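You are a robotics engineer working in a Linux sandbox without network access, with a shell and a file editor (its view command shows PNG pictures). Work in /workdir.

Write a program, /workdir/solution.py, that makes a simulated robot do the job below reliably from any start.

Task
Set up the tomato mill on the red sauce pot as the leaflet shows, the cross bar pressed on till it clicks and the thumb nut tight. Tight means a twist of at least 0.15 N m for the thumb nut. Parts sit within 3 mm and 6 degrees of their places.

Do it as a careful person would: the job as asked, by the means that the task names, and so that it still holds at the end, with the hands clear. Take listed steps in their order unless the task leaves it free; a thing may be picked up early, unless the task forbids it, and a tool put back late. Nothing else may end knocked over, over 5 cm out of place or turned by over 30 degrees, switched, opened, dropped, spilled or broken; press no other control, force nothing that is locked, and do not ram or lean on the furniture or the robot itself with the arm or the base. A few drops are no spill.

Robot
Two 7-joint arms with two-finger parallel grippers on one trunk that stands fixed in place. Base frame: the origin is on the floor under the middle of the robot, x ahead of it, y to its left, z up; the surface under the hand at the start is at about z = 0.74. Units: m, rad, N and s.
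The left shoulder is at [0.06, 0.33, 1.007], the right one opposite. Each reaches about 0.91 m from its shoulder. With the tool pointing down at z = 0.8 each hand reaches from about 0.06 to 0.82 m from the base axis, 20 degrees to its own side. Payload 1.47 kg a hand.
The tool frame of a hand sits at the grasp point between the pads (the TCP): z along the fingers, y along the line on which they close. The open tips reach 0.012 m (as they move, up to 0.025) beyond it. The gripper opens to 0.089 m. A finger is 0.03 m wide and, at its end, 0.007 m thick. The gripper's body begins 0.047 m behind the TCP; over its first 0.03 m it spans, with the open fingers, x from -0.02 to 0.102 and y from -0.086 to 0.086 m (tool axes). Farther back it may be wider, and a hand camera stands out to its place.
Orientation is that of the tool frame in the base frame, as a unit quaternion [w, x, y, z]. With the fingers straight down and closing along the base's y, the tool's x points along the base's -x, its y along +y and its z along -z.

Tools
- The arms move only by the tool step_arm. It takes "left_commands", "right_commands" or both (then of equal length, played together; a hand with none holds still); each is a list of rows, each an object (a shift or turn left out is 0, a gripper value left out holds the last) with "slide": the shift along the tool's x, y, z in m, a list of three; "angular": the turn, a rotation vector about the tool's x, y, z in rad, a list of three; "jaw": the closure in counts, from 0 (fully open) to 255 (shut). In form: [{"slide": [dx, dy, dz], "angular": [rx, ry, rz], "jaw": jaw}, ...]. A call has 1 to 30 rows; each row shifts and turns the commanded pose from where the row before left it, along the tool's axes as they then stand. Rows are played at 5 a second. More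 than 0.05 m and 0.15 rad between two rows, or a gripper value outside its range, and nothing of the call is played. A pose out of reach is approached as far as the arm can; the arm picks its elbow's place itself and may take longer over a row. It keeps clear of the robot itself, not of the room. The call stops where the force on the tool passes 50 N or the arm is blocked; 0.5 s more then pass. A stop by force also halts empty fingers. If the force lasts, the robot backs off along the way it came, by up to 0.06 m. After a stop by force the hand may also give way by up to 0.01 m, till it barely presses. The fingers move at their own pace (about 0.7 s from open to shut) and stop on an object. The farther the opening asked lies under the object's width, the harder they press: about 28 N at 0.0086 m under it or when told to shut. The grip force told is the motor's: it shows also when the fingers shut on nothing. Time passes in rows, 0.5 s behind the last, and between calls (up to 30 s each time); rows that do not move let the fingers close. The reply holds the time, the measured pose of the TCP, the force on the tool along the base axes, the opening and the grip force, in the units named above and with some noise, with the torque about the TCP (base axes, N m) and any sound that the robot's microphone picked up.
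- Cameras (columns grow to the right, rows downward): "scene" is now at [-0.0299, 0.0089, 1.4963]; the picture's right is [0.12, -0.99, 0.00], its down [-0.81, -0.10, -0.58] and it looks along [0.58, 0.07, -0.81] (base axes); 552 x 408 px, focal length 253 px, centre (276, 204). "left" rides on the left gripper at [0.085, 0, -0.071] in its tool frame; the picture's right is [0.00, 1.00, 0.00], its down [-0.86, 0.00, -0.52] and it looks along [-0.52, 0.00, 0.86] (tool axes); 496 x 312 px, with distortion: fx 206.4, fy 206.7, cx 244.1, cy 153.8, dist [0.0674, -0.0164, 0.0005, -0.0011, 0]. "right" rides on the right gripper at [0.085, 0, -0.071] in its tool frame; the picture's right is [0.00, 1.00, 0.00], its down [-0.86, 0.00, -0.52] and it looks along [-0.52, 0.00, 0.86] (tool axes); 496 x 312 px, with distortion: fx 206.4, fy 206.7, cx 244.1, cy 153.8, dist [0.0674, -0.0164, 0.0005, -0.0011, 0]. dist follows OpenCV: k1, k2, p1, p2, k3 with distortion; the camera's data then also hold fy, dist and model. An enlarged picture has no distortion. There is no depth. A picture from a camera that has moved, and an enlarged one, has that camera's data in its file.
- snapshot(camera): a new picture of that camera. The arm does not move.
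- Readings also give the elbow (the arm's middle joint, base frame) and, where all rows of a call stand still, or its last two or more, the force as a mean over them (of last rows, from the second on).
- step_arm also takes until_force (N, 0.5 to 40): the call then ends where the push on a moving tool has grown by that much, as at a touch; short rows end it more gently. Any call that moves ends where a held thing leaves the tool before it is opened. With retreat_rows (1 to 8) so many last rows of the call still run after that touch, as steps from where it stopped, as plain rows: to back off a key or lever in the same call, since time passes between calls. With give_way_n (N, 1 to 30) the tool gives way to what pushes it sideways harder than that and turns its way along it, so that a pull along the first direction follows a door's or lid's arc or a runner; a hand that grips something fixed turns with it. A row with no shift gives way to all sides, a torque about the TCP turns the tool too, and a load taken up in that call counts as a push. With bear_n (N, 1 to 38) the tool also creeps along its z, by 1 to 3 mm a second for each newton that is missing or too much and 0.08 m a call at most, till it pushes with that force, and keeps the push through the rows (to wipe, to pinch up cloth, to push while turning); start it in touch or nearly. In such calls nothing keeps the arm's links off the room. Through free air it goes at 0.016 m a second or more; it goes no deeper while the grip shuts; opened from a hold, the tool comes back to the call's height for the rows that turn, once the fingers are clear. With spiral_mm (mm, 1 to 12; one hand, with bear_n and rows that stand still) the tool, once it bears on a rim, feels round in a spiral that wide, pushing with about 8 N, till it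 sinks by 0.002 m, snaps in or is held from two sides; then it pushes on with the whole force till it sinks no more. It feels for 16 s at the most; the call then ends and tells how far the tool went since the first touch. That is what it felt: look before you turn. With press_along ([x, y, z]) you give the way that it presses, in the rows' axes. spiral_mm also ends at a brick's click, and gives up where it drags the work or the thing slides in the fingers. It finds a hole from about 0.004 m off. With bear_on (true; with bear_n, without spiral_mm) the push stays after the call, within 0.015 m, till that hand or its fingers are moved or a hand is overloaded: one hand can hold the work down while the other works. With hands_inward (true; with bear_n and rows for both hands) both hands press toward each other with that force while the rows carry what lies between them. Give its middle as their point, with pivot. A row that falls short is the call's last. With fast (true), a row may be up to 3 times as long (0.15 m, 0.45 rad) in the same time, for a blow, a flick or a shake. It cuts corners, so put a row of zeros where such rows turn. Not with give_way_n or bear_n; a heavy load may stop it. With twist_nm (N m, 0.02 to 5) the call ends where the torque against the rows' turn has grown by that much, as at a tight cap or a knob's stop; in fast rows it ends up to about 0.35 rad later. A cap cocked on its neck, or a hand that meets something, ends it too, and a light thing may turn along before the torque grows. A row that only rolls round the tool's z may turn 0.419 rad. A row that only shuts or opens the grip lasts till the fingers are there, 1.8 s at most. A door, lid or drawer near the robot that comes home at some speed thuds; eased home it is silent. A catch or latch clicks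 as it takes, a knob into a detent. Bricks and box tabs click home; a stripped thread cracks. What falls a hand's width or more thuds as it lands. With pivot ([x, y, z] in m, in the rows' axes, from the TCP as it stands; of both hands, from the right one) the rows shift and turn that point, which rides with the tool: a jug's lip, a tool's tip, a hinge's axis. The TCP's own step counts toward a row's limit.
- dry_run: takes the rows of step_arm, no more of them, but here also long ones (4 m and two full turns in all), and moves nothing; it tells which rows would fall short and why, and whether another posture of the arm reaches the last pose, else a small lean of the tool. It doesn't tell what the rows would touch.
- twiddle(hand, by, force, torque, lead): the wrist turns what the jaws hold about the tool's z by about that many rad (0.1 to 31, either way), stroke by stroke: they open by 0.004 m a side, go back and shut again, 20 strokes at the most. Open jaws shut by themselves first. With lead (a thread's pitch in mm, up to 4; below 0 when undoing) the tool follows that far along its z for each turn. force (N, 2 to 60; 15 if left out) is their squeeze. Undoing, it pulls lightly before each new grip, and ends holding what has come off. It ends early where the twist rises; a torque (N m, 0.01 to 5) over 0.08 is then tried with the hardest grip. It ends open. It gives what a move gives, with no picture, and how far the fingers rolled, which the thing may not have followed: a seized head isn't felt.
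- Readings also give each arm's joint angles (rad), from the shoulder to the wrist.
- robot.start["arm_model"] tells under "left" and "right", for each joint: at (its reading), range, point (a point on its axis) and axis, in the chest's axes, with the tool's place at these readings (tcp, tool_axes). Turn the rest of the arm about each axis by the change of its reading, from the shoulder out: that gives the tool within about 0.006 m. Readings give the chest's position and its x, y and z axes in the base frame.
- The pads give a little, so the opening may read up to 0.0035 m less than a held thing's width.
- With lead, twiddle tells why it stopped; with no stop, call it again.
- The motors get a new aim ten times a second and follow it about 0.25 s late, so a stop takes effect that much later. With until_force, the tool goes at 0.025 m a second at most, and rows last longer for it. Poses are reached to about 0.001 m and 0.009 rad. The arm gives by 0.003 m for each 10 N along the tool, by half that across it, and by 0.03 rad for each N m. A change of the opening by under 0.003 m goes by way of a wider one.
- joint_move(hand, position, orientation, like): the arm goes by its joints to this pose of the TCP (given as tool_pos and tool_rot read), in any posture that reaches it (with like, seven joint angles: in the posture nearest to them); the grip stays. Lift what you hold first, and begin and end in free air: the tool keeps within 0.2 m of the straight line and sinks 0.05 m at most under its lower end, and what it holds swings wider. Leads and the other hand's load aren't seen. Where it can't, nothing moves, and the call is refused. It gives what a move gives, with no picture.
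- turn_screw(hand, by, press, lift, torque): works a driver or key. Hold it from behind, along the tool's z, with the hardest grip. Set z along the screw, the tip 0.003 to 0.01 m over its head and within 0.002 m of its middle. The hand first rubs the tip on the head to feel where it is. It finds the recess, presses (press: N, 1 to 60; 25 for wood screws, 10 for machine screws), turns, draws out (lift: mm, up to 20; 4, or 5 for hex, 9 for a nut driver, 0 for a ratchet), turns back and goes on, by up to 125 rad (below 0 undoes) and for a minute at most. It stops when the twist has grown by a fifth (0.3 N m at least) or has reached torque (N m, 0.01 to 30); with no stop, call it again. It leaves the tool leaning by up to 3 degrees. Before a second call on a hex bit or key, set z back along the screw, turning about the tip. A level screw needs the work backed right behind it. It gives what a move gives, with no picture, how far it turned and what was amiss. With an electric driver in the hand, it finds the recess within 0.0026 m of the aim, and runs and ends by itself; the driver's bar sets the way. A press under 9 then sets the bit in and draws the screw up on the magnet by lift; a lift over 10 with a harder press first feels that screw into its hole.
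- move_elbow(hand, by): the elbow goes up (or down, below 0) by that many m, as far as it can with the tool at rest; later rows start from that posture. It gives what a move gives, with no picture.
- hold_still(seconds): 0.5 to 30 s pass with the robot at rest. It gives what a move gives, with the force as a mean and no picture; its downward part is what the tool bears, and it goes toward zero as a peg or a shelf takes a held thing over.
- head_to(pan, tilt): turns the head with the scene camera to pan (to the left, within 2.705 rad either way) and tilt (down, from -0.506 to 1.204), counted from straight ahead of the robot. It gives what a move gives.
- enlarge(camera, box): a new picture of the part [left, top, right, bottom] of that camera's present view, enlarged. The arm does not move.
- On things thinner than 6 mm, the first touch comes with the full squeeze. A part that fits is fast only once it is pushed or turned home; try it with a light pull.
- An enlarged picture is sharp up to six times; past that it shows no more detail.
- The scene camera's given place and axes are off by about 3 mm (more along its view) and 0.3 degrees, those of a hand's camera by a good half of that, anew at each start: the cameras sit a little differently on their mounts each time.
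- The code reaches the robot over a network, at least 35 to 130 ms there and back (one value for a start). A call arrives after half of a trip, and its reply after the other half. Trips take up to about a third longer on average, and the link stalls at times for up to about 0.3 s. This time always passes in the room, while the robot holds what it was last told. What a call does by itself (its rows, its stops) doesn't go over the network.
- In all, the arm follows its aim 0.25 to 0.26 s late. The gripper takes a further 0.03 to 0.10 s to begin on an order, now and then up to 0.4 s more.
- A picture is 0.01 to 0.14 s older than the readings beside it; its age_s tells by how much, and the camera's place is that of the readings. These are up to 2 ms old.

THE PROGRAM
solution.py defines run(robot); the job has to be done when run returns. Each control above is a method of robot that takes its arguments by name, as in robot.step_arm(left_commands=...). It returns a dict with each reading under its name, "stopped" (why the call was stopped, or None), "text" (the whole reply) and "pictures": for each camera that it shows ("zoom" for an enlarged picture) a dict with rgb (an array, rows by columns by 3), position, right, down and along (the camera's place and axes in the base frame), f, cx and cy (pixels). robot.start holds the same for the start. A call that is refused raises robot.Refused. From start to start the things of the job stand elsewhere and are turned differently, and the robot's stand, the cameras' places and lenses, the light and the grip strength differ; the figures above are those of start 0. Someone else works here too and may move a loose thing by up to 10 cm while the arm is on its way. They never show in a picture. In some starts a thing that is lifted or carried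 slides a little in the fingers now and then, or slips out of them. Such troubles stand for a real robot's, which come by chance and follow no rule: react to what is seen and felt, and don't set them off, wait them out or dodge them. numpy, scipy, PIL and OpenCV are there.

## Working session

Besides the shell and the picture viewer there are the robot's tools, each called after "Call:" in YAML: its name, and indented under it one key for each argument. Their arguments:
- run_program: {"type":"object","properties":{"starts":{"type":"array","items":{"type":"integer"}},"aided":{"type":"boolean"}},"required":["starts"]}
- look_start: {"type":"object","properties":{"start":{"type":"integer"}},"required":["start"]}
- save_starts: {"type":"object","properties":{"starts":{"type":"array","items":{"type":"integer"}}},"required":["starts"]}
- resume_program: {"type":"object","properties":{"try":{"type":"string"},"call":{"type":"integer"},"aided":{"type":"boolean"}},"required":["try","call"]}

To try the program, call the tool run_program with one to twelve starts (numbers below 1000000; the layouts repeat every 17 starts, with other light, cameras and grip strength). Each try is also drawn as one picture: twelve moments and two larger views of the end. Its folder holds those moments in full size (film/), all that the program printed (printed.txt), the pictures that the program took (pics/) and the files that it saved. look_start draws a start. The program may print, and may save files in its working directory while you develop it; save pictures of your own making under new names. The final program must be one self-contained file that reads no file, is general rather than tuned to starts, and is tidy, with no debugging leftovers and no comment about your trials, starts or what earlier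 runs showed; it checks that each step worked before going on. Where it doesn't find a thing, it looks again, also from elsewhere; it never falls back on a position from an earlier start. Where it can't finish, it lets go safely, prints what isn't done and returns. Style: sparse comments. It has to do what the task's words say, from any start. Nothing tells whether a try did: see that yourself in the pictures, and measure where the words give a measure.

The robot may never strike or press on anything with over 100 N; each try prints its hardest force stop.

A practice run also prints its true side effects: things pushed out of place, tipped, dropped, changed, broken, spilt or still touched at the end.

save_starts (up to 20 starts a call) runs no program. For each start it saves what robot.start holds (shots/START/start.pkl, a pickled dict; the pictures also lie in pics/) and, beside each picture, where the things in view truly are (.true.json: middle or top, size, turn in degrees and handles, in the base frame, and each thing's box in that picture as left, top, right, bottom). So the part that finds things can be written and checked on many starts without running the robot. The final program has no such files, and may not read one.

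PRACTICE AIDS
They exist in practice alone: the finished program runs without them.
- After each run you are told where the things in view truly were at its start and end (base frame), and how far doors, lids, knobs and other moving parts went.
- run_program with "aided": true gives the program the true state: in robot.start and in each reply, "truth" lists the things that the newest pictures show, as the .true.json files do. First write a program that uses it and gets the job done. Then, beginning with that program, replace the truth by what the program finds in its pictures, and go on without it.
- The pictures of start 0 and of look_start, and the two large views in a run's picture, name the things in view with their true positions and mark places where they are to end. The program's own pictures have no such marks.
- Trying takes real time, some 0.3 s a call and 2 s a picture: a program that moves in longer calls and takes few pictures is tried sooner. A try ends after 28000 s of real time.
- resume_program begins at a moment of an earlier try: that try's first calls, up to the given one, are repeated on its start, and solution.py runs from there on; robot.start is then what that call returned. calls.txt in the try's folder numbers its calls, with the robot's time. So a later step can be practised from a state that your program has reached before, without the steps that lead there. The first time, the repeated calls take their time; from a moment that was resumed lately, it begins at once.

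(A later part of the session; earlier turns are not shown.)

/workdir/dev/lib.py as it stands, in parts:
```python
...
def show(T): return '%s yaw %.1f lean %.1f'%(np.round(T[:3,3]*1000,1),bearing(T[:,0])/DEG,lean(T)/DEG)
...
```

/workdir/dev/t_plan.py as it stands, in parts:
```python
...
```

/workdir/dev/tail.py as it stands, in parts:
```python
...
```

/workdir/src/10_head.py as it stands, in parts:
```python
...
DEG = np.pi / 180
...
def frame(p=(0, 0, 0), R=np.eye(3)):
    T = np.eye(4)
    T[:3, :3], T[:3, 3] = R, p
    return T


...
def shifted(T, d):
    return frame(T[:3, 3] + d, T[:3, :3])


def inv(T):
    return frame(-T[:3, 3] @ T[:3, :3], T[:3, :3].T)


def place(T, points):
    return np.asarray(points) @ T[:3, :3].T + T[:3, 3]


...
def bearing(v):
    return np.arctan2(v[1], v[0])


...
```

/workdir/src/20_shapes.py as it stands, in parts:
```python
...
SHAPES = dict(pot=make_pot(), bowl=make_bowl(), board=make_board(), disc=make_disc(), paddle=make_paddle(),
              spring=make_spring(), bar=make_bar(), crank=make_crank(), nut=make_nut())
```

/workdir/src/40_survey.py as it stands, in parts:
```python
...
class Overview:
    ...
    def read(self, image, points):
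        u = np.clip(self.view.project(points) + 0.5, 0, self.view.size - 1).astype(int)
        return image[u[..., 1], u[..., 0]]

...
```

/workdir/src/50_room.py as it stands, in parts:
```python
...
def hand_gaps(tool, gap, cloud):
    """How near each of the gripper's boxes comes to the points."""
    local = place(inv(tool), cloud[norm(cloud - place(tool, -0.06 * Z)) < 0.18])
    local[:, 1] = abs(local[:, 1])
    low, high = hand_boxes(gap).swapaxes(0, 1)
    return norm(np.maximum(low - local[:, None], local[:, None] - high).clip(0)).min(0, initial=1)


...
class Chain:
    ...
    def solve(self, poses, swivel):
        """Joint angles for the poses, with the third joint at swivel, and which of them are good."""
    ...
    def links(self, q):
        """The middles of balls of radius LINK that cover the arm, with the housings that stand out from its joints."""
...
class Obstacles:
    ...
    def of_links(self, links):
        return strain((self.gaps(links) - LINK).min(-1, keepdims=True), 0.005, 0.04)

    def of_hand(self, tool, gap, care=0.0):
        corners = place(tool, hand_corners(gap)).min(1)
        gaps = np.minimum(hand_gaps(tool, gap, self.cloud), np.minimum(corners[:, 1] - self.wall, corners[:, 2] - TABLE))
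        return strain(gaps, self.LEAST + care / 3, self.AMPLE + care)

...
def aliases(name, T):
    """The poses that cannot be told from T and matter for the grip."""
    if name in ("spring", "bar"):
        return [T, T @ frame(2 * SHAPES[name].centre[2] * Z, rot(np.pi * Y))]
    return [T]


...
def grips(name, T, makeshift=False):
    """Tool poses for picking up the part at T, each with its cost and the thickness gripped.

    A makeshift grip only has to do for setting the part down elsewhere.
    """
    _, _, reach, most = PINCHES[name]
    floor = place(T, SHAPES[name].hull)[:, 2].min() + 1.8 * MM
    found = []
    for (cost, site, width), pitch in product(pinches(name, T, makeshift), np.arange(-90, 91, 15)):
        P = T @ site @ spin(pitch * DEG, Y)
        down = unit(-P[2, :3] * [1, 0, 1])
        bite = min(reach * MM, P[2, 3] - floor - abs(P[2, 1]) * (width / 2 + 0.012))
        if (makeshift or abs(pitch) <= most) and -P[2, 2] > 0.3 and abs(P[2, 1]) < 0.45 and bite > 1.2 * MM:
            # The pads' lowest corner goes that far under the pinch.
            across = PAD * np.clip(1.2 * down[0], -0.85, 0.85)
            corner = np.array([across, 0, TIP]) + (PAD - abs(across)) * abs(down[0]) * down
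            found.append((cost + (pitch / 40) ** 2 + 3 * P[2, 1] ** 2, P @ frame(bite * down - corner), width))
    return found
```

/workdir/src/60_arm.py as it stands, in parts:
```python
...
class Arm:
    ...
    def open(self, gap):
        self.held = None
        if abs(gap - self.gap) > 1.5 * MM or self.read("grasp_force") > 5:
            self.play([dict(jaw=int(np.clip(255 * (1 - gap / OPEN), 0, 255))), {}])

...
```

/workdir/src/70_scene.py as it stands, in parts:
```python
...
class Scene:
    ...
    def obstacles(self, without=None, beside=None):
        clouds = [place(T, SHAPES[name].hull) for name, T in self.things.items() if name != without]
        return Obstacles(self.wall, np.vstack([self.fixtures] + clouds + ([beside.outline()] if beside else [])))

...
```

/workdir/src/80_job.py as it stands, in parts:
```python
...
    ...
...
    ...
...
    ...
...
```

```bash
        T = max(fits, key=lambda pose: agreement(views, shape, pose, others).sum())
        calibrating = not arm.mount.any()
        if calibrating:
            T = fit(views, shape, T, settled(name, T), others, calibrate=True, reaches=(4, 3, 2, 1.5, 1, 0.8))
        shares = agreement(views, shape, T, others)
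        if shares.mean() < SEEN or shares.min() < 0.5 * SEEN:
            arm.mount *= not calibrating
            raise Setback(f"the {name} is not where it was expected")
        self.things[name] = T

    def locate(self, arm, name):
        """Finds a part that lies about; gives the close views of it."""
        self.use(arm)
        shifts = grid(spread(0.021, 0.003), spread(0.021, 0.003), [0] if name in ("pot", "bowl") else [0, 0.004, 0.008, 0.012])
        for guess in self.guesses(arm, name):
            self.things[name] = guess
            try:
                views = self.photograph(arm, [name], 2 if arm.mount.any() else 4, 0.028)[name]
                self.match(arm, name, views, likely_poses(name, guess), shifts, 0.003)
                return views
            except Setback as setback:
                print(f"{setback}: looking further")
        raise Setback(f"the {name} is nowhere to be seen")

    def inspect(self, arm, *names):
        """Measures parts whose places are nearly known."""
        self.use(arm)
        views = self.photograph(arm, names, 2 if arm.mount.any() else 4, 0.012)
        shifts = grid(spread(0.006, 0.002), spread(0.006, 0.002), spread(0.006, 0.003))
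        for name in names:
            self.match(arm, name, views[name], [self.things[name]], shifts, 0.002)

    def look_in_hand(self, arm):
        """Measures how the held part sits between the fingers."""
        shape, tool = SHAPES[arm.held], arm.pose
        believed, pinch = tool @ arm.grasp, frame((TIP - 0.008) * Z)
        views, others = [arm.photo(place(believed, shape.hull), 0.012)], self.neighbours(arm.held, believed)
        about = dict(others=others, axes=tool[:3, :3], pivot=(inv(arm.grasp) @ pinch)[:3, 3])
        sag = 0.05 if arm.held == "bowl" else 0.01
        best = fit(views, shape, believed, [0.7 * MM, 0.4 * MM, 0.7 * MM, sag, 0.04, sag], **about)
        share = agreement(views, shape, best, others)[0]
        step = min(0.002 / shape.radius, 0.08)
        starts = [tool @ pinch @ spin(a, Y) @ inv(pinch) @ inv(tool) @ best for a in spread(0.25, step)]
        shifts = grid(spread(0.012, 0.0015), [0], spread(0.012, 0.0015)) @ tool[:3, :3].T
        for T in scan(views, shape, starts, shifts, 0.0015, 3):
            T = fit(views, shape, T, [3 * MM, 0.4 * MM, 3 * MM, sag, 0.1, sag], **about)
            rival = agreement(views, shape, T, others)[0] - 0.04
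            if rival > share:
                best, share = T, rival
        if share < 0.8 * SEEN:
            raise Setback(f"the {arm.held} does not sit well in the hand")
        arm.grasp = inv(tool) @ best


E
cat > src/80_job.py <<'E'
# ---------------------------------------------------------------- the job

ORDER = ("bowl", "disc", "paddle", "spring", "bar", "crank", "nut")
REACH = 0.67
TWIST = 0.25

# For each part: what it sits on, and in how many ways round. Then, in mm: its height over that thing's foot;
# how far over its seat it arrives, and is lined up; how far short of its seat it may be let go; its play.
SEATS = dict(bowl=("pot", 2, 64, 65, 15, 6, 3), disc=("bowl", 12, 4, 105, 10, 4, 2), paddle=("disc", 12, 3, 95, 24, 5, 1),
             spring=("paddle", 12, 46, 100, 79, 30, 1), bar=("bowl", 2, 84, 68, 48, 2, 0.6),
             crank=("paddle", 4, 95, 50, 30, 4, 0.6), nut=("paddle", 12, 113, 35, 12, 3, 0.6))


class Job(Scene):
    def seats(self, name):
        """The poses in which the part belongs on what has been set up so far."""
        base, ways, height = SEATS[name][:3]
        T = self.things[base]
        p = place(T, height * MM * Z)
        if base == "paddle":
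            p[:2] = place(T, 0.11 * Z)[:2]
        yaws = bearing(T[:, 0]) + around(ways) + (TURN / 4 if name == "bar" else 0)
        if name == "bowl":
            yaws = [yaws[np.argmax(heading(yaws) @ [-1, 0.5, 0])]]
        return [frame(p, rot(yaw * Z)) for yaw in yaws]

    def rests(self, arm, name):
        """Upright poses for the part on a free and handy spot of the table."""
        obstacles, hull = self.obstacles(name), SHAPES[name].hull
        spots = grid(np.arange(self.table[0] + 0.08, 0.7, 0.03), np.arange(self.wall + 0.17, self.table[2] - 0.13, 0.03), [TABLE])
        out = norm((spots - arm.chain.shoulder)[:, :2])
        costs = (ramp(obstacles.room(spots, TABLE + 0.03), 0.14, 0.04) + ramp(abs(out - 0.45), 0.1, 0.25)
                 + 0.5 * norm((spots - self.things[name][:3, 3])[:, :2]))
        ranked = []
        for yaw in around(8):
            points = spots[:, None] + hull[::len(hull) // 60] @ rot(yaw * Z).T
            free = np.minimum(obstacles.room(points), points[..., 0] - self.table[0]).min(1)
            cost = costs + 2 * ramp(free, 0.04, 0.01)
            ranked.append((cost.min(), frame(spots[cost.argmin()], rot(yaw * Z))))
        return [T for cost, T in ranked if cost < min(entry[0] for entry in ranked) + 0.7]

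    def setting(self, arm, grasp, width, goals, rise, obstacles):
        """The goal at which a part held like that is best set down: (cost, goal, joint angles over it), or None."""
        options = [(0, [shifted(goal, h * Z) @ inv(grasp) for h in (rise, 0)], width + 0.01) for goal in goals]
        return next(((cost, goals[i], q) for cost, i, q in arm.choose(options, obstacles)), None)

    def plan(self, arm, name, T, goals, rise, makeshift=False):
        """A grip that serves both to pick the part up at T and to set it down, or None."""
        obstacles, options, details = self.obstacles(name), [], []
        for alias in aliases(name, T):
            for (cost, P, width), (extra, play) in product(grips(name, alias, makeshift), ((0, 0.014), (0.7, 0.007))):
                options.append((cost + extra, [P @ frame(-0.07 * Z), P, shifted(P, 0.03 * Z)], width + play))
                details.append((alias, inv(P) @ alias, width, width + play))
        best, least = None, np.inf
        for cost, i, q in arm.choose(options, obstacles, 40):
            alias, grasp, width, gap = details[i]
            if cost < least - 0.5 and hand_gaps(np.eye(4), gap, place(grasp, SHAPES[name].hull)).min() > 0.5 * MM:
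                setting = self.setting(arm, grasp, width, goals, rise, obstacles)
                if setting and cost + setting[0] < least:
                    best, least = (*details[i], q), cost + setting[0]
        return best

    def grasp(self, arm, name, views, T, grasp, width, gap, q):
        """Closes the hand on the part at T, after a last look that it is still there."""
        shape, others = SHAPES[name], self.neighbours(name, T)
        self.things[name] = T
        arm.open(gap)
        arm.travel(T @ inv(grasp) @ frame(-0.07 * Z), q, self.obstacles())
        views = views + [arm.photo(place(T, shape.hull), 0.008)]
        T = fit(views, shape, T, settled(name, T), others, reaches=(2, 1, 0.8))
        shares = agreement(views, shape, T, others)
        if shares[-1] < 0.45 * shares[:-1].mean():
            raise Setback(f"the {name} has been moved")
        goal = T @ inv(grasp)
        arm.slide(goal @ frame(-0.07 * Z), still=0)
        arm.slide(goal, step=0.005, until_force=5)
        if norm((arm.pose - goal)[:3, 3]) > 0.003:
            raise Setback(f"the hand met something on its way to the {name}")
        grasp = inv(arm.pose) @ T
        grasp[1, 3] -= (inv(arm.pose) @ goal)[1, 3]
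        arm.shut()
        if not 0.6 * width < arm.gap < width + 0.004:
            raise Setback(f"the hand did not get hold of the {name}")
        self.things[name] = T
        arm.held, arm.grasp, arm.width = name, grasp, width

    def lift(self, arm):
        if not arm.shift(0.03 * Z, step=0.006):
            raise Setback(f"the {arm.held} is stuck")

    def release(self, arm, rise):
        self.things[arm.held] = arm.pose @ arm.grasp
        arm.open(arm.width + 0.012)
        arm.shift(rise * Z, step=0.012)

    def set_aside(self, arm):
        """Stands the held part on a free spot of the table."""
        name, obstacles = arm.held, self.obstacles(arm.held)
        setting = self.setting(arm, arm.grasp, arm.width, self.rests(arm, name), 0.06, obstacles)
        if not setting:
            raise Setback(f"there is no free spot for the {name}")
        _, rest, q = setting
        arm.travel(shifted(rest, 0.06 * Z) @ inv(arm.grasp), q, obstacles)
        if arm.shift(-0.045 * Z, step=0.005, until_force=5):
            arm.shift(-0.016 * Z, step=0.0015, until_force=4)
        self.release(arm, 0.07)

    def rake(self, arm, name):
        """Draws a part that cannot be gripped where it lies out into the open, with the finger tips."""
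        T, obstacles = self.things[name], self.obstacles(name)
        hull, rests = place(T, SHAPES[name].hull), self.rests(arm, name)
        middle, gap = place(T, SHAPES[name].centre), min(0.6 * SHAPES[name].radius, 0.05)
        for length, angle in product((0.035, 0.06), bearing(rests[0][:3, 3] - middle) + np.array([0, 1, -1, 2, -2, 3, -3]) * 0.4):
            way = heading(np.array(angle))
            if obstacles.tree.query(hull[::10] + length * way)[0].min() < 0.004:
                continue
            offsets = hull - middle
            behind = (offsets @ way)[abs(offsets @ np.cross(Z, way)) < gap / 2 + 0.016].min() - 0.004
            options = []
            for tilt, flip in product((20, 30, 45), (0, 1)):
                tilted = frame(R=pointing(angle + np.pi, tilt * DEG))
                corner = (middle + behind * way - 0.006 * np.tan(tilt * DEG) * way) * [1, 1, 0] + (hull[:, 2].min() + 0.0025) * Z
                P = shifted(tilted @ frame([PAD, 0, -TIP]), corner) @ spin(flip * np.pi)
                options.append((tilt / 60, [shifted(P, 0.06 * Z), P, shifted(P, (length + 0.006) * way)], gap))
            ranked = arm.choose(options, obstacles)
            if ranked and self.plan(arm, name, shifted(T, length * way), rests, 0.06, True):
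                above, first, last = options[ranked[0][1]][1]
                arm.open(gap)
                arm.travel(above, ranked[0][2], self.obstacles())
                if not arm.slide(first, step=0.005, until_force=4):
                    raise Setback(f"the fingers did not get behind the {name}")
                arm.slide(last, step=0.004, until_force=12)
                self.things[name] = shifted(T, length * way)
                arm.shift(0.06 * Z - 0.004 * way)
                return
        raise Setback(f"the {name} lies where the hand cannot get at it")

    def fetch(self, arm, name):
        """Picks the part up in a grip fit for its seat; first moves it to where that can be had, if need be."""
        for _ in range(4):
            views = self.locate(arm, name)
            direct = self.plan(arm, name, self.things[name], self.seats(name), SEATS[name][3] * MM)
            grip = direct or self.plan(arm, name, self.things[name], self.rests(arm, name), 0.06, True)
            if not grip:
                self.rake(arm, name)
                continue
            self.grasp(arm, name, views, *grip)
            self.lift(arm)
            if direct:
                return self.look_in_hand(arm)
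            self.set_aside(arm)
        raise Setback(f"no good grip was found on the {name}")

    def insert(self, arm, goal, slack, play):
        """Lowers the tool to goal in small steps; where the part catches, tries the likeliest spots beside."""
        spots = grid(spread(5 * play, play / 2), spread(5 * play, play / 2), [0])
        likely = (1 + (norm(spots) / (2 * play)) ** 2) ** -2.0
        chance, ledge, target, catches = likely, np.inf, goal[:3, 3], 0
        arm.steer(target)
        free = arm.read("mean force")
        while catches < 24:
            push, height = arm.read("wrist_force") - free, arm.pose[2, 3] - goal[2, 3]
            pressing = push[2] > 2.5 + abs(free[2])
            if height < slack and (pressing or arm.aim[2, 3] < goal[2, 3] - 1.4 * MM):
                return
            if pressing:
                here = arm.pose[:3, 3] * [1, 1, 0]
                if height < ledge - 0.003:
                    chance, ledge, centre = likely, height, here
                chance = chance * (1 - 0.9 * np.exp(-0.5 * (norm(spots + centre - here) / play) ** 2))
                catches += 1
                arm.shift((arm.pose[2, 3] + 0.002 - arm.aim[2, 3]) * Z, still=0)
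                arm.steer(centre + spots[chance.argmax()])
            else:
                drop = np.clip(arm.aim[2, 3] - goal[2, 3] + 1.5 * MM, 0.5 * MM, 2.5 * MM)
                arm.shift(give(push) - drop * Z, still=0)
        raise Setback(f"the {arm.held} does not go into its place")

    def click(self, arm, goal):
        """Presses the bar onto the pins, giving way to them, until it is heard to snap on."""
        free, twist = arm.read("wrist_force"), arm.read("wrist_torque")[2]
        arm.slide(shifted(goal, (arm.aim[2, 3] - goal[2, 3]) * Z), still=0)
        for _ in range(30):
            push, turn = arm.read("wrist_force") - free, arm.read("wrist_torque")[2] - twist
            P = shifted(arm.aim, give(push) - 1.2 * MM * (push[2] < 11) * Z)
            arm.slide(frame(P[:3, 3], rot(0.045 * turn * (abs(turn) > 0.05) * Z) @ P[:3, :3]), still=1)
            if "snap" in self.readings["text"] or "click" in self.readings["text"]:
                return
        raise Setback("the bar did not click on")

    def check_base(self, arm, name):
        """Makes sure that what the held part goes onto has stayed where it was."""
        base = "pot" if name == "bowl" else "bowl"
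        shape, T = SHAPES[base], self.things[base]
        views, held = [arm.photo(place(T, shape.hull), 0.01)], [(SHAPES[name], arm.pose @ arm.grasp)]
        seen = fit(views, shape, T, [1.5 * MM, 1.5 * MM, 0.5 * MM, 0.005, 0.005, 0.01], held)
        if agreement(views, shape, seen, held)[0] < 0.6 * SEEN:
            raise Setback(f"the {base} has been moved")

    def put_on(self, arm, name):
        rise, entry, slack, play = np.array(SEATS[name][3:]) * MM
        self.things.pop(name)
        obstacles = self.obstacles()
        setting = self.setting(arm, arm.grasp, arm.width, self.seats(name), rise, obstacles)
        if not setting:
            raise Setback(f"the {name} cannot be brought to its place as it is held")
        _, seat, q = setting
        first = seat
        if name == "bar":
            first = frame(place(self.things["paddle"], 0.095 * Z) - 0.004 * Z, seat[:3, :3])

        def tool(height):
            return shifted(first, (seat[2, 3] + height - first[2, 3]) * Z) @ inv(arm.grasp)

        arm.travel(tool(rise), q, obstacles)
        self.check_base(arm, name)
        self.look_in_hand(arm)
        arm.slide(tool(rise), still=0)
        if not arm.slide(tool(entry), step=0.005, until_force=5):
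            arm.shift(0.005 * Z)
        self.look_in_hand(arm)
        arm.slide(tool(entry), still=0)
        self.insert(arm, first @ inv(arm.grasp), slack, play)
        if name == "bar":
            self.click(arm, seat @ inv(arm.grasp))
        self.release(arm, tool(rise)[2, 3] - arm.aim[2, 3])
        self.things[name] = seat

    def misfit(self, name):
        """How far a part is off the axis of its seat, above the seat, and leaning."""
        T, seat = self.things[name], self.seats(name)[0]
        return norm((T - seat)[:2, 3]), T[2, 3] - seat[2, 3], lean(T)

    def verify(self, arm, name):
        self.fitted.append(name)
        try:
            self.inspect(arm, name, *dict(bowl=["pot"], disc=["bowl"], paddle=[], spring=["paddle", "bowl"],
                                          bar=["paddle"], crank=["paddle"], nut=[])[name])
            off, high, leaning = self.misfit(name)
            if off > 0.005 or high > 0.004 or leaning > (12 if name in ("crank", "spring", "nut") else 4) * DEG:
                raise Setback(f"the {name} does not sit in its place")
        except Setback:
            self.fitted.pop()
            raise

    def bring_pot(self):
        """Draws the pot nearer if the right hand could not work over it."""
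        arm = self.left
        for _ in range(3):
            views = self.locate(arm, "pot")
            T, obstacles = self.things["pot"], self.obstacles("pot")
            if norm((T[:3, 3] - self.right.chain.shoulder)[:2]) < REACH:
                return
            moves = grid(spread(0.24, 0.01), spread(0.24, 0.01), [0])
            out = norm((T[:3, 3] + moves - self.right.chain.shoulder)[:, :2])
            moves = moves[(out < REACH - 0.008) & (out > REACH - 0.03)]
            hull = place(T, SHAPES["pot"].hull[::12])
            free = np.min([obstacles.room(hull + share * moves[:, None]).min(1) for share in (0.33, 0.67, 1)], axis=0)
            move = moves[np.argmin(norm(moves) + 0.1 * ramp(free, 0.03, 0.005) + (free < 0.005))]
            found = [(cost + 3 * abs(P[:3, 0] @ unit(move)), P, width) for cost, P, width in grips("pot", T)]
            options = [(cost, [P @ frame(-0.07 * Z), P, shifted(P, move)], width + 0.016) for cost, P, width in found]
            ranked = arm.choose(options, obstacles)
            if not ranked:
                break
            _, i, q = ranked[0]
            self.grasp(arm, "pot", views, T, inv(found[i][1]) @ T, found[i][2], options[i][2], q)
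            arm.shift(move, step=0.005, until_force=20)
            self.release(arm, 0.06)
        raise Setback("the pot is out of reach")

    def install(self, name):
        arm = self.left if name == "bowl" else self.right
        if name == "bowl":
            if not arm.mount.any():
                self.locate(arm, "bowl")
            self.bring_pot()
        self.fetch(arm, name)
        self.put_on(arm, name)
        self.verify(arm, name)
        if name == "bowl":
            self.inspect(self.right, "bowl", "pot")

    def over_nut(self, centre):
        """Brings the open right hand down round the nut."""
        arm, obstacles = self.right, self.obstacles("nut")
        spot = centre * [1, 1, 0] + (self.things["nut"][2, 3] + TIP + 0.0045) * Z
        outward = bearing(spot - arm.chain.shoulder)
        options = [(abs(a), [frame(spot + h * Z, pointing(outward + np.pi + a)) for h in (0.035, 0)], 0.04) for a in spread(1.5, 0.5)]
        ranked = arm.choose(options, obstacles)
        if not ranked:
            raise Setback("the nut is out of reach")
        above, down = options[ranked[0][1]][1]
        arm.open(0.04)
        arm.travel(above, ranked[0][2], self.obstacles())
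        if not arm.slide(down, step=0.005, until_force=5):
            raise Setback("the hand met something on its way to the nut")

    def block_crank(self):
        """Holds the shut left fingers in the knob's way, so that the paddle cannot turn with the nut."""
        arm, obstacles = self.left, self.obstacles(beside=self.right)
        centre = place(self.things["paddle"], 0.129 * Z)
        options = []
        for angle, tilt in product(around(24), (85, 70)):
            P = frame(centre + 0.07 * heading(angle), pointing(angle + np.pi, tilt * DEG)) @ frame(-TIP * Z)
            options.append((abs(wrap(angle - 2.1)) + (tilt < 80), [P @ frame(-0.06 * Z), P], 0))
        ranked = arm.choose(options, obstacles)
        if not ranked:
            raise Setback("the left hand cannot get at the crank")
        before, post = options[ranked[0][1]][1]
        arm.shut()
        arm.travel(before, ranked[0][2], obstacles)
        if not arm.slide(post, step=0.005, until_force=4):
            raise Setback("the left hand met something on its way to the crank")
        return before

    def tighten(self):
        self.use(self.right)
        self.over_nut(self.things["nut"][:3, 3])
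        before, tight = self.block_crank(), False
        for _ in range(6):
            reply = self.right.call("twiddle", hand="right", by=12, lead=1, torque=TWIST)
            self.right.aim = self.right.pose
            tight = "torque asked for" in str(reply["stopped"])
            if tight:
                break
        self.right.open(0.04)
        self.right.shift(0.04 * Z)
        knob = bearing((before - self.things["paddle"])[:3, 3]) + 0.27
        self.left.slide(before, step=0.01)
        turn = spin(knob - bearing(self.things["crank"][:, 0]))
        self.things["paddle"] = self.things["paddle"] @ turn
        self.things["crank"] = frame(place(self.things["paddle"], 0.095 * Z), rot(knob * Z))
        self.things["nut"] = frame(place(self.things["paddle"], 0.107 * Z))
        self.inspect(self.right, "crank", "nut")
        if not tight or self.things["nut"][2, 3] - self.things["crank"][2, 3] > 0.0145 or lean(self.things["crank"]) > 4 * DEG:
            raise Setback("the nut is not tight")

    def centre(self):
        """Sees that the mill stands in the middle of the pot; if not, moves it there by the nut."""
        arm = self.right
        for _ in range(4):
            self.inspect(arm, "bowl", "pot", "nut")
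            miss = (self.things["pot"] - self.things["bowl"])[:3, 3] * [1, 1, 0]
            if norm(miss) < 1.6 * MM:
                return
            self.over_nut(self.things["nut"][:3, 3])
            arm.shut()
            arm.shift(miss + 0.6 * MM * unit(miss), step=0.001)
            arm.open(0.04)
            arm.shift(0.04 * Z)
            for name in self.fitted:
                self.things[name] = shifted(self.things[name], miss)
        raise Setback("the mill does not stay in the middle of the pot")

    def back_off(self):
        """Frees both hands and takes them clear of the work."""
        for arm in (self.right, self.left):
            if arm.held == "pot" or not arm.held and arm.read("grasp_force") > 5 and arm.gap > 0.002:
                arm.open(arm.gap + 0.012)
            if arm.pose[2, 3] < 1.0:
                arm.aim = arm.pose
                sideways = arm.pose[2, 2] > -0.4 and not arm.held
                arm.shift(-0.06 * arm.pose[:3, 2] if sideways else np.clip(0.985 - arm.pose[2, 3], 0.02, 0.13) * Z, step=0.008)
            if arm.held:
                self.things[arm.held] = arm.pose @ arm.grasp
                self.set_aside(arm)

    def persist(self, step, *arguments):
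        """Does a step, starting it afresh after each setback."""
        for tries_left in range(4, -1, -1):
            try:
                return step(*arguments)
            except Setback as setback:
                print(f"setback: {setback}")
                try:
                    self.back_off()
                except Setback as further:
                    print(f"setback: {further}")
                if not tries_left:
                    raise


def give(push):
    """The sideways shift that takes a push off the tool."""
    return 0.15 * MM * push * [1, 1, 0] * (norm(push[:2]) > 1.3)


E
cat > src/90_run.py <<'E'
def run(robot):
    job = Job(robot)
    steps = [("look over the table", job.survey)] + [(f"fit the {name}", job.install, name) for name in ORDER]
    steps += [("tighten the nut", job.tighten), ("centre the mill", job.centre)]
    try:
        while steps:
            job.persist(*steps[0][1:])
            steps.pop(0)
        job.park(job.right)
        print("The mill is set up.")
    except Setback:
        print("Not done:", ", ".join(step[0] for step in steps))
E
python3 - <<'E'
exec(open('/workdir/dev/rep.py').read())
p='/workdir/src/60_arm.py'
sub(p,'def choose(self, options, obstacles, count=1):','def choose(self, options, obstacles, count=1, care=0.0):')
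sub(p,'obstacles.of_hand(pose, options[i][2]) for','obstacles.of_hand(pose, options[i][2], care) for')
sub(p,'''    def swing(self''','''    def steer(self, spot):
        """Brings the tool over spot, by its readings."""
        for _ in range(3):
            self.shift(0.8 * (spot - self.pose[:3, 3]) * [1, 1, 0], still=2)
            if norm((spot - self.pose[:3, 3])[:2]) < 0.35 * MM:
                break

    def swing(self''')
sub(p,'unit(np.array([d for d in product((-1, 0, 1), repeat=3) if any(d)]))','unit(grid((-1, 0, 1), (-1, 0, 1), (-1, 0, 1)))')
E
cat > dev/tail.py <<'E'


# ================= dev logging
import pickle, time, traceback, builtins, os
_LOG = open('log.txt', 'w'); _TR = {}; _REC = []; _J = []
def _w(*a):
    _LOG.write(('%.0f ' % _J[0].readings['t'] if _J else '') + ' '.join(str(x) for x in a) + '\n'); _LOG.flush()
def print(*a):
    builtins.print(*a); _w('>>>', *a)
def _show(T): return '(%.1f,%.1f,%.1f) y%.1f l%.1f' % (*(T[:3, 3] * 1000), bearing(T[:, 0]) / DEG, lean(T) / DEG)
def _err(name, T):
    t = _TR.get(name)
    if not t: return ''
    y = t['yaw'] * DEG; c = np.array(t['centre'], float); m = place(T, SHAPES[name].centre)
    if name == 'bowl': y += TURN / 4; c -= 0.054 * heading(y); m = place(T, 0.04 * Z)
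    if name == 'crank': c -= 0.041 * heading(y); m = place(T, 0.02 * Z)
    dy = wrap(bearing(T[:, 0]) - y, np.pi if name in ('pot', 'bar') else TURN) / DEG if name in ('pot', 'bowl', 'paddle', 'bar', 'crank') else 0
    return 'ERR(%.1f,%.1f,%.1f) dy%.1f tilt%d' % (*(m - c)[:2] * 1000, (place(T, SHAPES[name].hull)[:, 2].min() - t['foot_top_z'][0]) * 1000, dy, t['tilt'])
class _Proxy:
    def __init__(s, r): s._r = r; s.start = r.start; s.Refused = r.Refused; s.n = 0
    def __getattr__(s, k):
        f = getattr(s._r, k)
        def g(**kw):
            s.n += 1
            try: o = f(**kw)
            except s.Refused as e: _w('REFUSED', k, str(e)[:200]); raise
            for t in o.get('truth', []) if o.get('pictures') else []: _TR[t['name'].split()[-1]] = t
            extra = [l[:150] for l in o['text'].split('\n') if not l.startswith(('t:', 'left', 'right', 'chest', 'head', 'taken', 'stops so', 'zoom', 'scene', 'truth'))]
            if k not in ('enlarge', 'snapshot'):
                h = kw.get('hand') or ('left' if 'left_commands' in kw else 'right')
                _LOG.write('    #%d %s %s t%.1f p%s F%s M%s gap %.1f q3 %.2f %s\n' % (s.n, k, h[0], o['t'], np.round(np.array(o[h + '_tool_pos']) * 1000, 1).tolist(), o[h + '_wrist_force'], o[h + '_wrist_torque'], o[h + '_finger_gap'] * 1000, o[h + '_joint angles'][2], extra or ''))
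                if _J and _J[0].wall is not None and k in ('step_arm', 'joint_move'):
                    a = getattr(_J[0], h); c = a.chain.links(np.array([o[h + '_joint angles']]))[0][:, 1].min() - LINK - _J[0].wall
                    if c < 0.008: _w('NEARWALL %.1f' % (c * 1000))
                    if k == 'joint_move' and abs(np.array(o[h + '_joint angles']) - kw['like']).max() > 0.15: _w('POSTURE', np.round(kw['like'], 2), o[h + '_joint angles'])
            return o
        return g
def _vd(v): return dict(png=cv2.imencode('.png', v.rgb)[1], f=v.f, middle=v.middle, nominal=v.nominal, mount=v.mount.copy(), fingers=v.fingers)
def _rec(kind, **k):
    _REC.append(dict(kind=kind, t=_J[0].readings['t'], truth=dict(_TR), **k)); pickle.dump(_REC[-1], open('rec.pkl', 'ab'))
def _wrap(cls, name, after=None, before=None):
    f = getattr(cls, name)
    def g(self, *a, **k):
        t = time.process_time(); ctx = before(self, *a, **k) if before else None
        try: r = f(self, *a, **k)
        except Setback as e:
            if after: after(self, e, ctx, time.process_time() - t, *a, **k)
            raise
        if after: after(self, r, ctx, time.process_time() - t, *a, **k)
        return r
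    setattr(cls, name, g)
_AG = []; _agreement = agreement
def agreement(views, shape, T, others=()):
    r = _agreement(views, shape, T, others); _AG.append((r, T, views)); del _AG[:-8]; return r
def _after_match(s, r, ctx, dt, arm, name, views, starts, shifts, step):
    sh, T, _ = _AG[-1]
    _w('MATCH#%d' % len(_REC), name, 'FAIL' if isinstance(r, Setback) else 'ok', np.round(sh, 2), _show(T), _err(name, T), 'cpu%.0f' % dt, np.round(arm.mount * 1000, 1) if len(views) > 2 else '')
    _rec('match', name=name, views=[_vd(v) for v in views], guess=ctx.get(name), T=T, things=ctx, fitted=list(s.fitted), nstarts=len(starts))
_wrap(Scene, 'match', _after_match, lambda s, *a: dict(s.things))
def _after_hand(s, r, ctx, dt, arm):
    name, G = ctx; T = arm.pose @ arm.grasp; d = arm.grasp @ inv(G); pv = (TIP - 0.008) * Z
    _w('HAND#%d' % len(_REC), name, 'FAIL' if isinstance(r, Setback) else 'ok', [round(float(a[0][0]), 2) for a in _AG[-4:]], 'd', np.round((place(d, pv) - pv) * 1000, 1), np.round(rotvec(d) / DEG, 1), _show(T), _err(name, T), 'cpu%.0f' % dt)
    _rec('hand', name=name, views=[_vd(v) for v in _AG[-1][2]], guess=arm.pose @ G, T=T, tool=arm.pose, things=dict(s.things))
_wrap(Scene, 'look_in_hand', _after_hand, lambda s, arm: (arm.held, arm.grasp.copy()))
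def _after_last(label):
    def f(s, r, ctx, dt, arm, name, *a):
        sh, T, views = _AG[-1]; nm = name if label == 'GRASP' else 'pot' if name == 'bowl' else 'bowl'
        _w(label + '#%d' % len(_REC), nm, r or 'ok', np.round(sh, 2), _show(T), _err(nm, T), 'gap %.1f' % (arm.gap * 1000))
        _rec(label, name=nm, views=[_vd(views[-1])], T=T, tool=arm.pose, things=dict(s.things))
    return f
_wrap(Job, 'grasp', _after_last('GRASP')); _wrap(Job, 'check_base', _after_last('BASE'))
def _after_plan(s, r, ctx, dt, arm, name, T, goals, rise, makeshift=False):
    if r: P = r[0] @ inv(r[1]); _w('PLAN', name, 'makeshift' * makeshift, 'tilt %.0f pitch %.0f yaw %.0f gap %.0f q' % (np.arccos(-P[2, 2]) / DEG, np.arccos(np.clip(-r[1][2, 2], -1, 1)) / DEG, bearing(P[:, 0]) / DEG, r[3] * 1000), np.round(r[4], 2), 'cpu%.0f' % dt)
    else: _w('PLAN', name, 'makeshift' * makeshift, 'NONE cpu%.0f' % dt)
_wrap(Job, 'plan', _after_plan)
_wrap(Scene, 'survey', lambda s, r, c, dt: _w('SURVEY', np.round(s.table, 3), 'cpu%.0f' % dt, *['\n      %s %s %s' % (n, _show(T), _err(n, T)) for n, T in s.things.items()]))
_wrap(Scene, 'sightings', lambda s, r, c, dt, o, n: (_w('SIGHT#%d' % len(_REC), n, [_show(T) + _err(n, T) for T in r], 'cpu%.0f' % dt), _rec('sight', name=n, views=[_vd(o.view)], things=dict(s.things), table=s.table, backdrop=s.backdrop, T=r[0] if r else np.eye(4))))
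for _n in ('install', 'put_on', 'insert', 'click', 'set_aside', 'rake', 'bring_pot', 'tighten', 'centre', 'back_off'):
    _wrap(Job, _n, None, lambda s, *a, _n=_n: _w('--', _n, *[x for x in a if isinstance(x, str)], 'call', s.robot.n))
_wrap(Job, 'persist', None, lambda s, step, *a: pickle.dump(dict(n=s.robot.n, step=(step.__name__, *a), mounts=(s.left.mount, s.right.mount), **{k: getattr(s, k) for k in ('things', 'fitted', 'table', 'wall', 'fixtures', 'backdrop')}), open('state.pkl', 'ab')))
_init = Scene.__init__
def _init2(s, robot): _init(s, robot); _J.append(s)
Scene.__init__ = _init2
_run = run
def run(robot):
    try: _run(_Proxy(robot))
    except Exception: _w(traceback.format_exc()); builtins.print(traceback.format_exc()[-700:])
    _w('END cpu %.0f' % time.process_time(), *['\n      %s %s' % (n, {k: t[k] for k in ('centre', 'yaw', 'tilt', 'foot_top_z')}) for n, t in _TR.items()])
E
cat > dev/mk.sh <<'E'
#!/bin/bash
cd /workdir; cat src/*.py > solution.py; [ "$1" = clean ] || cat dev/tail.py >> solution.py; python3 -m py_compile solution.py && wc -l solution.py
E
chmod +x dev/mk.sh; dev/mk.sh; python3 -m pyflakes solution.py 2>&1 | head
cat > dev/t_plan.py <<'E'
exec(open('/workdir/dev/lib.py').read())
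class FR:
    class Refused(Exception): pass
def fake(arm):
    def swing(goal,q):
        arm.aim=goal; arm.readings[arm.side+'_joint angles']=q; setp(goal); arm.n+=1
    def setp(goal):
        arm.readings[arm.side+'_tool_pos']=goal[:3,3]; arm.readings[arm.side+'_tool_rot']=np.roll(Rotation.from_matrix(goal[:3,:3]).as_quat(),1)
    def slide(goal,*a,**k):
        arm.aim=goal; setp(goal); arm.readings[arm.side+'_joint angles']=arm.chain.solve(goal[None],arm.read('joint angles')[2])[0][0]; return True
    arm.n=0; arm.swing=swing; arm.slide=slide; arm.play=lambda *a,**k: True
for k in map(int,sys.argv[1:]):
    s=survey_data(k); v=View(stitch(s['full'],s['tiles'])); o=Overview(v); TR=tdict(s['truth']); c=o.leaflet(); tb=o.table()
    things,cn=pickle.load(open('/tmp/things%d.pkl'%k,'rb'))
    for n in TR:
        if n in things and TR[n]['tilt']<1: things[n]=from_truth(TR[n])
        elif n=='spring': things[n]=shifted(resting(n,rot((TR[n]['yaw']*DEG)*Z)@rot(X*TURN/4)),np.array(TR[n]['centre'])*[1,1,0])
    r=FR(); r.start=pickle.load(open('/workdir/shots/%d/start.pkl'%k,'rb')); j=Job(r); fake(j.left); fake(j.right)
    j.park(j.left); j.park(j.right)
    j.table=tb; j.wall=tb[1]-0.013; j.things=things
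    j.fixtures=np.vstack([resample(resample(np.array([c[:2],c[:1:-1]]),0.01).swapaxes(0,1),0.01).reshape(-1,3),cn.reshape(-1,3)])
    j.locate=lambda *a: []
    def grasp(arm,name,views,T,G,w,gap,q): arm.swing(T@inv(G),q); arm.held,arm.grasp,arm.width=name,G,w
    j.grasp=grasp
    p0=things['pot'][:3,3].copy(); j.bring_pot()
    out='L%d pot %s'%(k,np.round((j.things['pot'][:3,3]-p0)[:2]*1000))
    for n in ORDER:
        t=time.time(); arm=j.left if n=='bowl' else j.right; out+=' | '+n[:3]
        try:
            for it in range(4):
                g=j.plan(arm,n,j.things[n],j.seats(n),SEATS[n][3]*MM)
                if g: break
                R=j.rests(arm,n); g=j.plan(arm,n,j.things[n],R,0.06,True)
                if g: P=g[0]@inv(g[1]); grasp(arm,n,0,*g); j.set_aside(arm); out+=' relay(t%.0f->%s)'%(np.arccos(-P[2,2])/DEG,np.round(j.things[n][:2,3],2))
                else: j.rake(arm,n); out+=' rake'
            P=g[0]@inv(g[1]); st=j.setting(arm,g[1],g[2],j.seats(n),SEATS[n][3]*MM,j.obstacles(n)); Q=st[1]@inv(g[1])
            out+=' t%.0f/%.0f c%.1f'%(np.arccos(-P[2,2])/DEG,np.arccos(np.clip(-Q[2,2],-1,1))/DEG,st[0]); j.things[n]=st[1]; j.fitted.append(n)
        except Setback as e: out+=' '+str(e); j.things[n]=j.seats(n)[0]
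        if time.time()-t>4: out+=' (%.0fs)'%(time.time()-t)
    try: j.over_nut(j.things['nut'][:3,3]); b=j.block_crank(); out+=' | post %.0f q7 %.1f'%(bearing((b-j.things['nut'])[:3,3])/DEG,j.right.read('joint angles')[6])
    except Setback as e: out+=' '+str(e)
    print(out,flush=True)
E
export OMP_NUM_THREADS=1 OPENBLAS_NUM_THREADS=1; (python3 dev/t_plan.py 0 1 2 3 4 5 6 7 8 > /tmp/o1 2>&1 &  python3 dev/t_plan.py 9 10 11 12 13 14 15 16 > /tmp/o2 2>&1; wait); cat /tmp/o1 /tmp/o2
```

```text
1683 solution.py
python3.13: No module named pyflakes
L0 pot [0. 0.] | bow t25/25 c0.1 | dis t0/0 c0.4 | pad t15/15 c0.1 | spr t15/15 c0.6 (5s) | bar t0/0 c0.1 | cra t0/0 c0.1 | nut t0/0 c0.1 | post 120 q7 -2.9
L1 pot [-60. -30.] | bow t25/25 c0.1 | dis t0/0 c0.4 | pad t30/30 c0.1 | spr t15/15 c0.6 (5s) | bar t0/0 c0.1 | cra t0/0 c0.1 | nut t30/30 c0.1 | post 120 q7 -2.9
L2 pot [-30. -10.] | bow t25/25 c0.0 | dis t15/15 c0.2 | pad t15/15 c0.1 | spr t15/15 c0.6 | bar t0/0 c0.1 | cra t0/0 c0.1 | nut t0/0 c0.1 | post 120 q7 -2.9
L3 pot [-20. -10.] | bow t25/25 c0.0 | dis t0/0 c0.4 | pad t0/0 c0.1 | spr t15/15 c0.5 (4s) | bar relay(t45->[ 0.47 -0.37]) t0/0 c0.2 | cra t15/15 c0.1 | nut t15/15 c0.1 | post 120 q7 -2.9
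L4 pot [0. 0.] | bow t25/25 c0.1 | dis t0/0 c0.4 | pad t27/30 c0.1 | spr t15/15 c0.6 (5s) | bar t0/0 c0.1 | cra t0/0 c0.1 | nut t30/30 c0.1 | post 120 q7 -2.9
L5 pot [-50. -10.] | bow t25/25 c0.1 | dis t0/0 c0.4 | pad t24/15 c0.1 | spr t30/30 c0.3 | bar relay(t45->[ 0.44 -0.32]) t0/0 c0.1 | cra t0/0 c0.1 | nut t0/0 c0.1 | post 120 q7 -2.9
L6 pot [0. 0.] | bow t25/25 c0.1 | dis t0/0 c0.4 | pad t0/0 c0.1 | spr t15/15 c0.6 | bar the bar lies where the hand cannot get at it | cra t0/0 c0.1 | nut t0/0 c0.1 | post 120 q7 -2.9
L7 pot [0. 0.] | bow t25/25 c0.1 | dis t0/0 c0.4 | pad t8/0 c0.1 | spr t30/30 c0.3 | bar t0/0 c0.1 | cra t15/15 c0.1 | nut t30/30 c0.1 | post 90 q7 -2.9
L8 pot [0. 0.] | bow t25/25 c0.1 | dis t0/0 c0.4 | pad t0/0 c0.1 | spr the spring lies where the hand cannot get at it | bar t0/0 c0.1 | cra relay(t15->[ 0.41 -0.32]) t0/0 c0.1 | nut t0/0 c0.1 | post 120 q7 -2.9
L9 pot [0. 0.] | bow relay(t25->[0.57 0.16]) t38/38 c0.2 | dis t0/0 c0.4 | pad t15/15 c0.1 | spr t15/15 c0.6 (6s) | bar t0/0 c0.1 | cra t0/0 c0.1 | nut t30/30 c0.1 | post 120 q7 -2.9
L10 pot [0. 0.] | bow t25/25 c0.2 | dis t0/0 c0.4 | pad t1/15 c0.1 | spr t30/30 c0.3 | bar t0/0 c0.1 | cra t0/0 c0.1 | nut t0/0 c0.1 | post 120 q7 -2.9
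L11 pot [0. 0.] | bow t25/25 c0.1 | dis t0/0 c0.4 | pad t15/15 c0.1 | spr t60/30 c0.1 | bar relay(t30->[ 0.41 -0.22]) t0/0 c0.1 | cra t0/0 c0.1 | nut t0/0 c0.1 | post 120 q7 -2.9
L12 pot [-140.  -40.] | bow t25/25 c0.1 | dis t0/0 c0.4 | pad t28/45 c0.1 | spr t45/45 c0.6 | bar t0/0 c0.1 | cra t0/0 c0.1 | nut t15/15 c0.1 | post 120 q7 -2.9
L13 pot [0. 0.] | bow t25/25 c0.2 | dis t0/0 c0.4 | pad t15/15 c0.1 | spr t15/15 c0.6 (5s) | bar t0/0 c0.1 | cra t0/0 c0.1 | nut t0/0 c0.1 | post 120 q7 -2.9
L14 pot [0. 0.] | bow t25/25 c0.1 | dis t0/0 c0.4 | pad t1/0 c0.1 | spr t15/15 c0.6 (5s) | bar relay(t30->[ 0.44 -0.17]) t0/0 c0.1 | cra t0/0 c0.1 | nut t15/15 c0.0 | post 120 q7 -2.9
L15 pot [0. 0.] | bow t25/25 c0.1 | dis t0/0 c0.4 | pad t8/15 c0.1 | spr t15/15 c0.6 (5s) | bar t0/0 c0.1 | cra relay(t0->[ 0.38 -0.15]) t0/0 c0.1 | nut t30/30 c0.1 | post 120 q7 -2.9
L16 pot [0. 0.] | bow t25/25 c0.1 | dis t0/0 c0.4 | pad t2/0 c0.1 | spr t15/15 c0.6 (4s) | bar t0/0 c0.1 | cra t0/0 c0.1 | nut t30/30 c0.1 | post 120 q7 -2.9
```

```bash
cd /workdir; sed -i 's/pointing(outward + np.pi + a)/pointing(outward + a)/' src/80_job.py; sed -i 's|(pitch / 40) \*\* 2|(pitch / 30) ** 2|' src/50_room.py
python3 - <<'E'
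s=open('/workdir/dev/t_plan.py').read()
a,b=s.split("for k in map(int,sys.argv[1:]):\n")
setup,rest=b.split("    p0=things['pot']")
open('/workdir/dev/fake.py','w').write(a+"def setup(k):\n"+setup+"    return j\n")
open('/workdir/dev/t_plan.py','w').write("exec(open('/workdir/dev/fake.py').read())\nfor k in map(int,sys.argv[1:]):\n    j=setup(k); things=j.things; grasp=j.grasp\n    p0=things['pot']"+rest)
E
cat > /tmp/t.py <<'E'
exec(open('/workdir/dev/fake.py').read())
def upto(j,name):
    j.bring_pot()
    for n in ORDER[:ORDER.index(name)]: j.things[n]=j.seats(n)[0]; j.fitted.append(n)
j=setup(8); upto(j,'spring'); T=j.things['spring']; print(show(T),T[:3,2],show(j.things['board']),show(j.things['bar']),j.wall); ob=j.obstacles('spring')
for al in aliases('spring',T):
  for c,P,w in grips('spring',al,True):
    if abs(P[2,1])<0.1 and P[2,2]<-0.45: q,g=j.right.chain.solve(P[None],0); print('%.1f'%c,np.round(P[:3,2],2),np.round(P[:3,0],1),np.round(hand_gaps(P,w+0.014,ob.cloud)*1000).clip(0,99),'%.1f'%ob.of_hand(P,w+0.014),g,np.round(ob.of_links(j.right.chain.links(q)),1))
j=setup(6); upto(j,'bar'); print(j.wall,[show(r) for r in j.rests(j.right,'bar')])
T=j.things['bar']; ob=j.obstacles('bar')
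for d in (0.02,0.035,0.05,0.06): print(d,ob.tree.query(place(shifted(T,d*Y),SHAPES['bar'].hull))[0].min(), j.plan(j.right,'bar',shifted(T,d*Y),j.rests(j.right,'bar'),0.06,True) is not None)
j=setup(9); j.bring_pot(); T=j.things['bowl']; ob=j.obstacles('bowl'); S=j.seats('bowl')[0]; print(show(S))
for c,P,w in grips('bowl',T):
    if c<0.9:
        Q=S@inv(T)@P; ps=np.array([P@frame(-0.07*Z),P,shifted(Q,0.065*Z),Q]); q,g=j.left.chain.solve(ps,0); print('%.1f'%c,np.round(bearing(place(inv(T),P[:3,3]))/DEG),g,np.round(q[:,6],1),np.round(q[:,3],2),[round(ob.of_hand(x,0.018),1) for x in ps])
E
export OMP_NUM_THREADS=1 OPENBLAS_NUM_THREADS=1; python3 /tmp/t.py
```

```text
[ 583.1 -302.5  748.2] yaw 6.0 lean 90.0 [ 0.1045 -0.9945  0.    ] [ 615.4 -189.4  740. ] yaw -95.0 lean 0.0 [ 527. -352.  740.] yaw 1.0 lean 0.0 -0.488
9.0 [ 0.  0. -1.] [-0.1  1.   0. ] [ 0.  2. 34. 46. 46. 55. 78. 93.] 102.5 [ True] [0.1]
6.2 [-0.03  0.26 -0.97] [-0.1  1.   0.3] [ 1.  5. 36. 48. 56. 73. 96. 89.] 101.3 [ True] [0.6]
4.0 [-0.05  0.5  -0.87] [-0.1  0.9  0.5] [ 3.  7. 30. 41. 46. 89. 99. 79.] 0.5 [ True] [131.3]
2.2 [-0.07  0.7  -0.71] [-0.1  0.7  0.7] [ 3.  7. 22. 31. 36. 99. 99. 70.] 0.6 [ True] [190.1]
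1.0 [-0.09  0.86 -0.5 ] [-0.1  0.5  0.9] [ 0.  5. 12. 21. 30. 99. 90. 65.] 211.2 [ True] [239.3]
1.0 [-0.09  0.86 -0.5 ] [ 0.1 -0.5 -0.9] [ 0.  5. 12. 21. 30. 57. 67. 71.] 475.9 [ True] [239.3]
2.2 [-0.07  0.7  -0.71] [ 0.1 -0.7 -0.7] [ 3.  7. 22. 31. 36. 57. 73. 80.] 224.1 [ True] [190.1]
4.0 [-0.05  0.5  -0.87] [ 0.1 -0.9 -0.5] [ 3.  7. 30. 41. 46. 63. 81. 90.] 1.1 [ True] [131.2]
6.2 [-0.03  0.26 -0.97] [ 0.1 -1.  -0.3] [ 1.  5. 36. 48. 56. 71. 91. 94.] 101.3 [ True] [0.6]
9.0 [-0. -0. -1.] [ 0.1 -1.   0. ] [ 0.  2. 34. 46. 46. 79. 98. 76.] 102.5 [ True] [0.1]
9.0 [-0. -0. -1.] [ 0.1 -1.   0. ] [ 0.  0. 29. 38. 44. 76. 98. 76.] 204.0 [ True] [0.]
6.2 [ 0.03 -0.26 -0.97] [ 0.1 -1.   0.3] [ 0.  2. 22. 31. 35. 93. 99. 67.] 102.6 [ True] [0.]
4.0 [ 0.05 -0.5  -0.87] [ 0.1 -0.9  0.5] [ 1.  4. 15. 22. 24. 99. 91. 56.] 0.9 [ True] [0.]
2.2 [ 0.07 -0.7  -0.71] [ 0.1 -0.7  0.7] [ 1.  4.  6. 11. 16. 99. 80. 31.] 102.4 [ True] [0.]
1.0 [ 0.09 -0.86 -0.5 ] [ 0.1 -0.5  0.9] [ 0.  0.  0.  1.  6. 89. 68.  3.] 514.7 [ True] [118.]
1.0 [ 0.09 -0.86 -0.5 ] [-0.1  0.5 -0.9] [ 0.  0.  0.  1.  6.  0.  0. 50.] 677.3 [ True] [118.]
2.2 [ 0.07 -0.7  -0.71] [-0.1  0.7 -0.7] [ 1.  4.  6. 11. 16.  0. 11. 59.] 220.1 [ True] [0.]
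4.0 [ 0.05 -0.5  -0.87] [-0.1  0.9 -0.5] [ 1.  4. 15. 22. 24.  9. 43. 70.] 1.4 [ True] [0.]
6.2 [ 0.03 -0.26 -0.97] [-0.1  1.  -0.3] [ 0.  2. 22. 31. 35. 41. 69. 80.] 102.6 [ True] [0.]
9.0 [ 0.  0. -1.] [-0.1  1.   0. ] [ 0.  0. 29. 38. 44. 57. 78. 87.] 204.0 [ True] [0.]
-0.593 ['[ 410. -303.  740.] yaw 0.0 lean 0.0', '[ 470. -273.  740.] yaw 45.0 lean 0.0', '[ 410. -303.  740.] yaw 90.0 lean 0.0', '[ 440. -243.  740.] yaw 135.0 lean 0.0', '[ 410. -303.  740.] yaw 180.0 lean 0.0', '[ 470. -273.  740.] yaw -135.0 lean 0.0', '[ 410. -273.  740.] yaw -90.0 lean 0.0', '[ 440. -243.  740.] yaw -45.0 lean 0.0']
0.02 0.04444017395593193 True
0.035 0.02944265183574593 True
0.05 0.014443952698736436 True
0.06 0.00444969487998021 True
[ 686. -107.  804.] yaw 175.0 lean 0.0
0.8 29.0 [False  True False False] [ 2.2  2.1 -0.3 -0.3] [0.44 0.89 0.1  0.21] [np.float64(0.0), np.float64(0.0), np.float64(0.0), np.float64(0.0)]
0.5 28.0 [False False  True  True] [ 2.3  2.3 -0.2 -0.1] [0.15 0.3  0.96 1.08] [np.float64(0.0), np.float64(0.0), np.float64(0.0), np.float64(0.0)]
0.8 27.0 [False False  True  True] [ 2.3  2.3 -0.2 -0.1] [0.1  0.21 1.43 1.49] [np.float64(0.0), np.float64(0.0), np.float64(0.0), np.float64(0.0)]
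0.8 27.0 [False False  True False] [-0.9 -0.9  3.   3. ] [0.1  0.21 1.43 1.49] [np.float64(0.0), np.float64(0.0), np.float64(0.0), np.float64(0.0)]
0.5 28.0 [False False  True False] [-0.9 -0.9  2.9  3. ] [0.15 0.3  0.96 1.08] [np.float64(0.0), np.float64(0.0), np.float64(0.0), np.float64(0.0)]
0.8 29.0 [False  True False False] [-0.9 -1.   2.8  2.9] [0.43 0.89 0.1  0.21] [np.float64(0.0), np.float64(0.0), np.float64(0.0), np.float64(0.0)]
0.8 -27.0 [False False  True  True] [ 1.5  1.5 -1.1 -1. ] [0.1  0.19 1.66 1.71] [np.float64(0.0), np.float64(0.0), np.float64(0.0), np.float64(0.0)]
0.5 -28.0 [False False  True  True] [ 1.5  1.5 -1.5 -1.5] [0.1  0.21 1.72 1.78] [np.float64(0.0), np.float64(0.0), np.float64(0.0), np.float64(0.0)]
0.8 -29.0 [False False  True  True] [ 1.5  1.5 -2.  -2.1] [0.1  0.21 1.69 1.74] [np.float64(0.0), np.float64(0.0), np.float64(0.0), np.float64(0.0)]
0.8 -29.0 [False False  True  True] [-1.6 -1.6  1.2  1.1] [0.1  0.21 1.69 1.74] [np.float64(0.0), np.float64(0.7), np.float64(0.0), np.float64(0.0)]
0.5 -28.0 [False False  True  True] [-1.6 -1.6  1.6  1.6] [0.1  0.21 1.72 1.78] [np.float64(0.0), np.float64(0.0), np.float64(0.0), np.float64(0.0)]
0.8 -27.0 [False False  True  True] [-1.6 -1.6  2.1  2.2] [0.1  0.19 1.66 1.71] [np.float64(0.0), np.float64(0.0), np.float64(0.0), np.float64(0.0)]
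```

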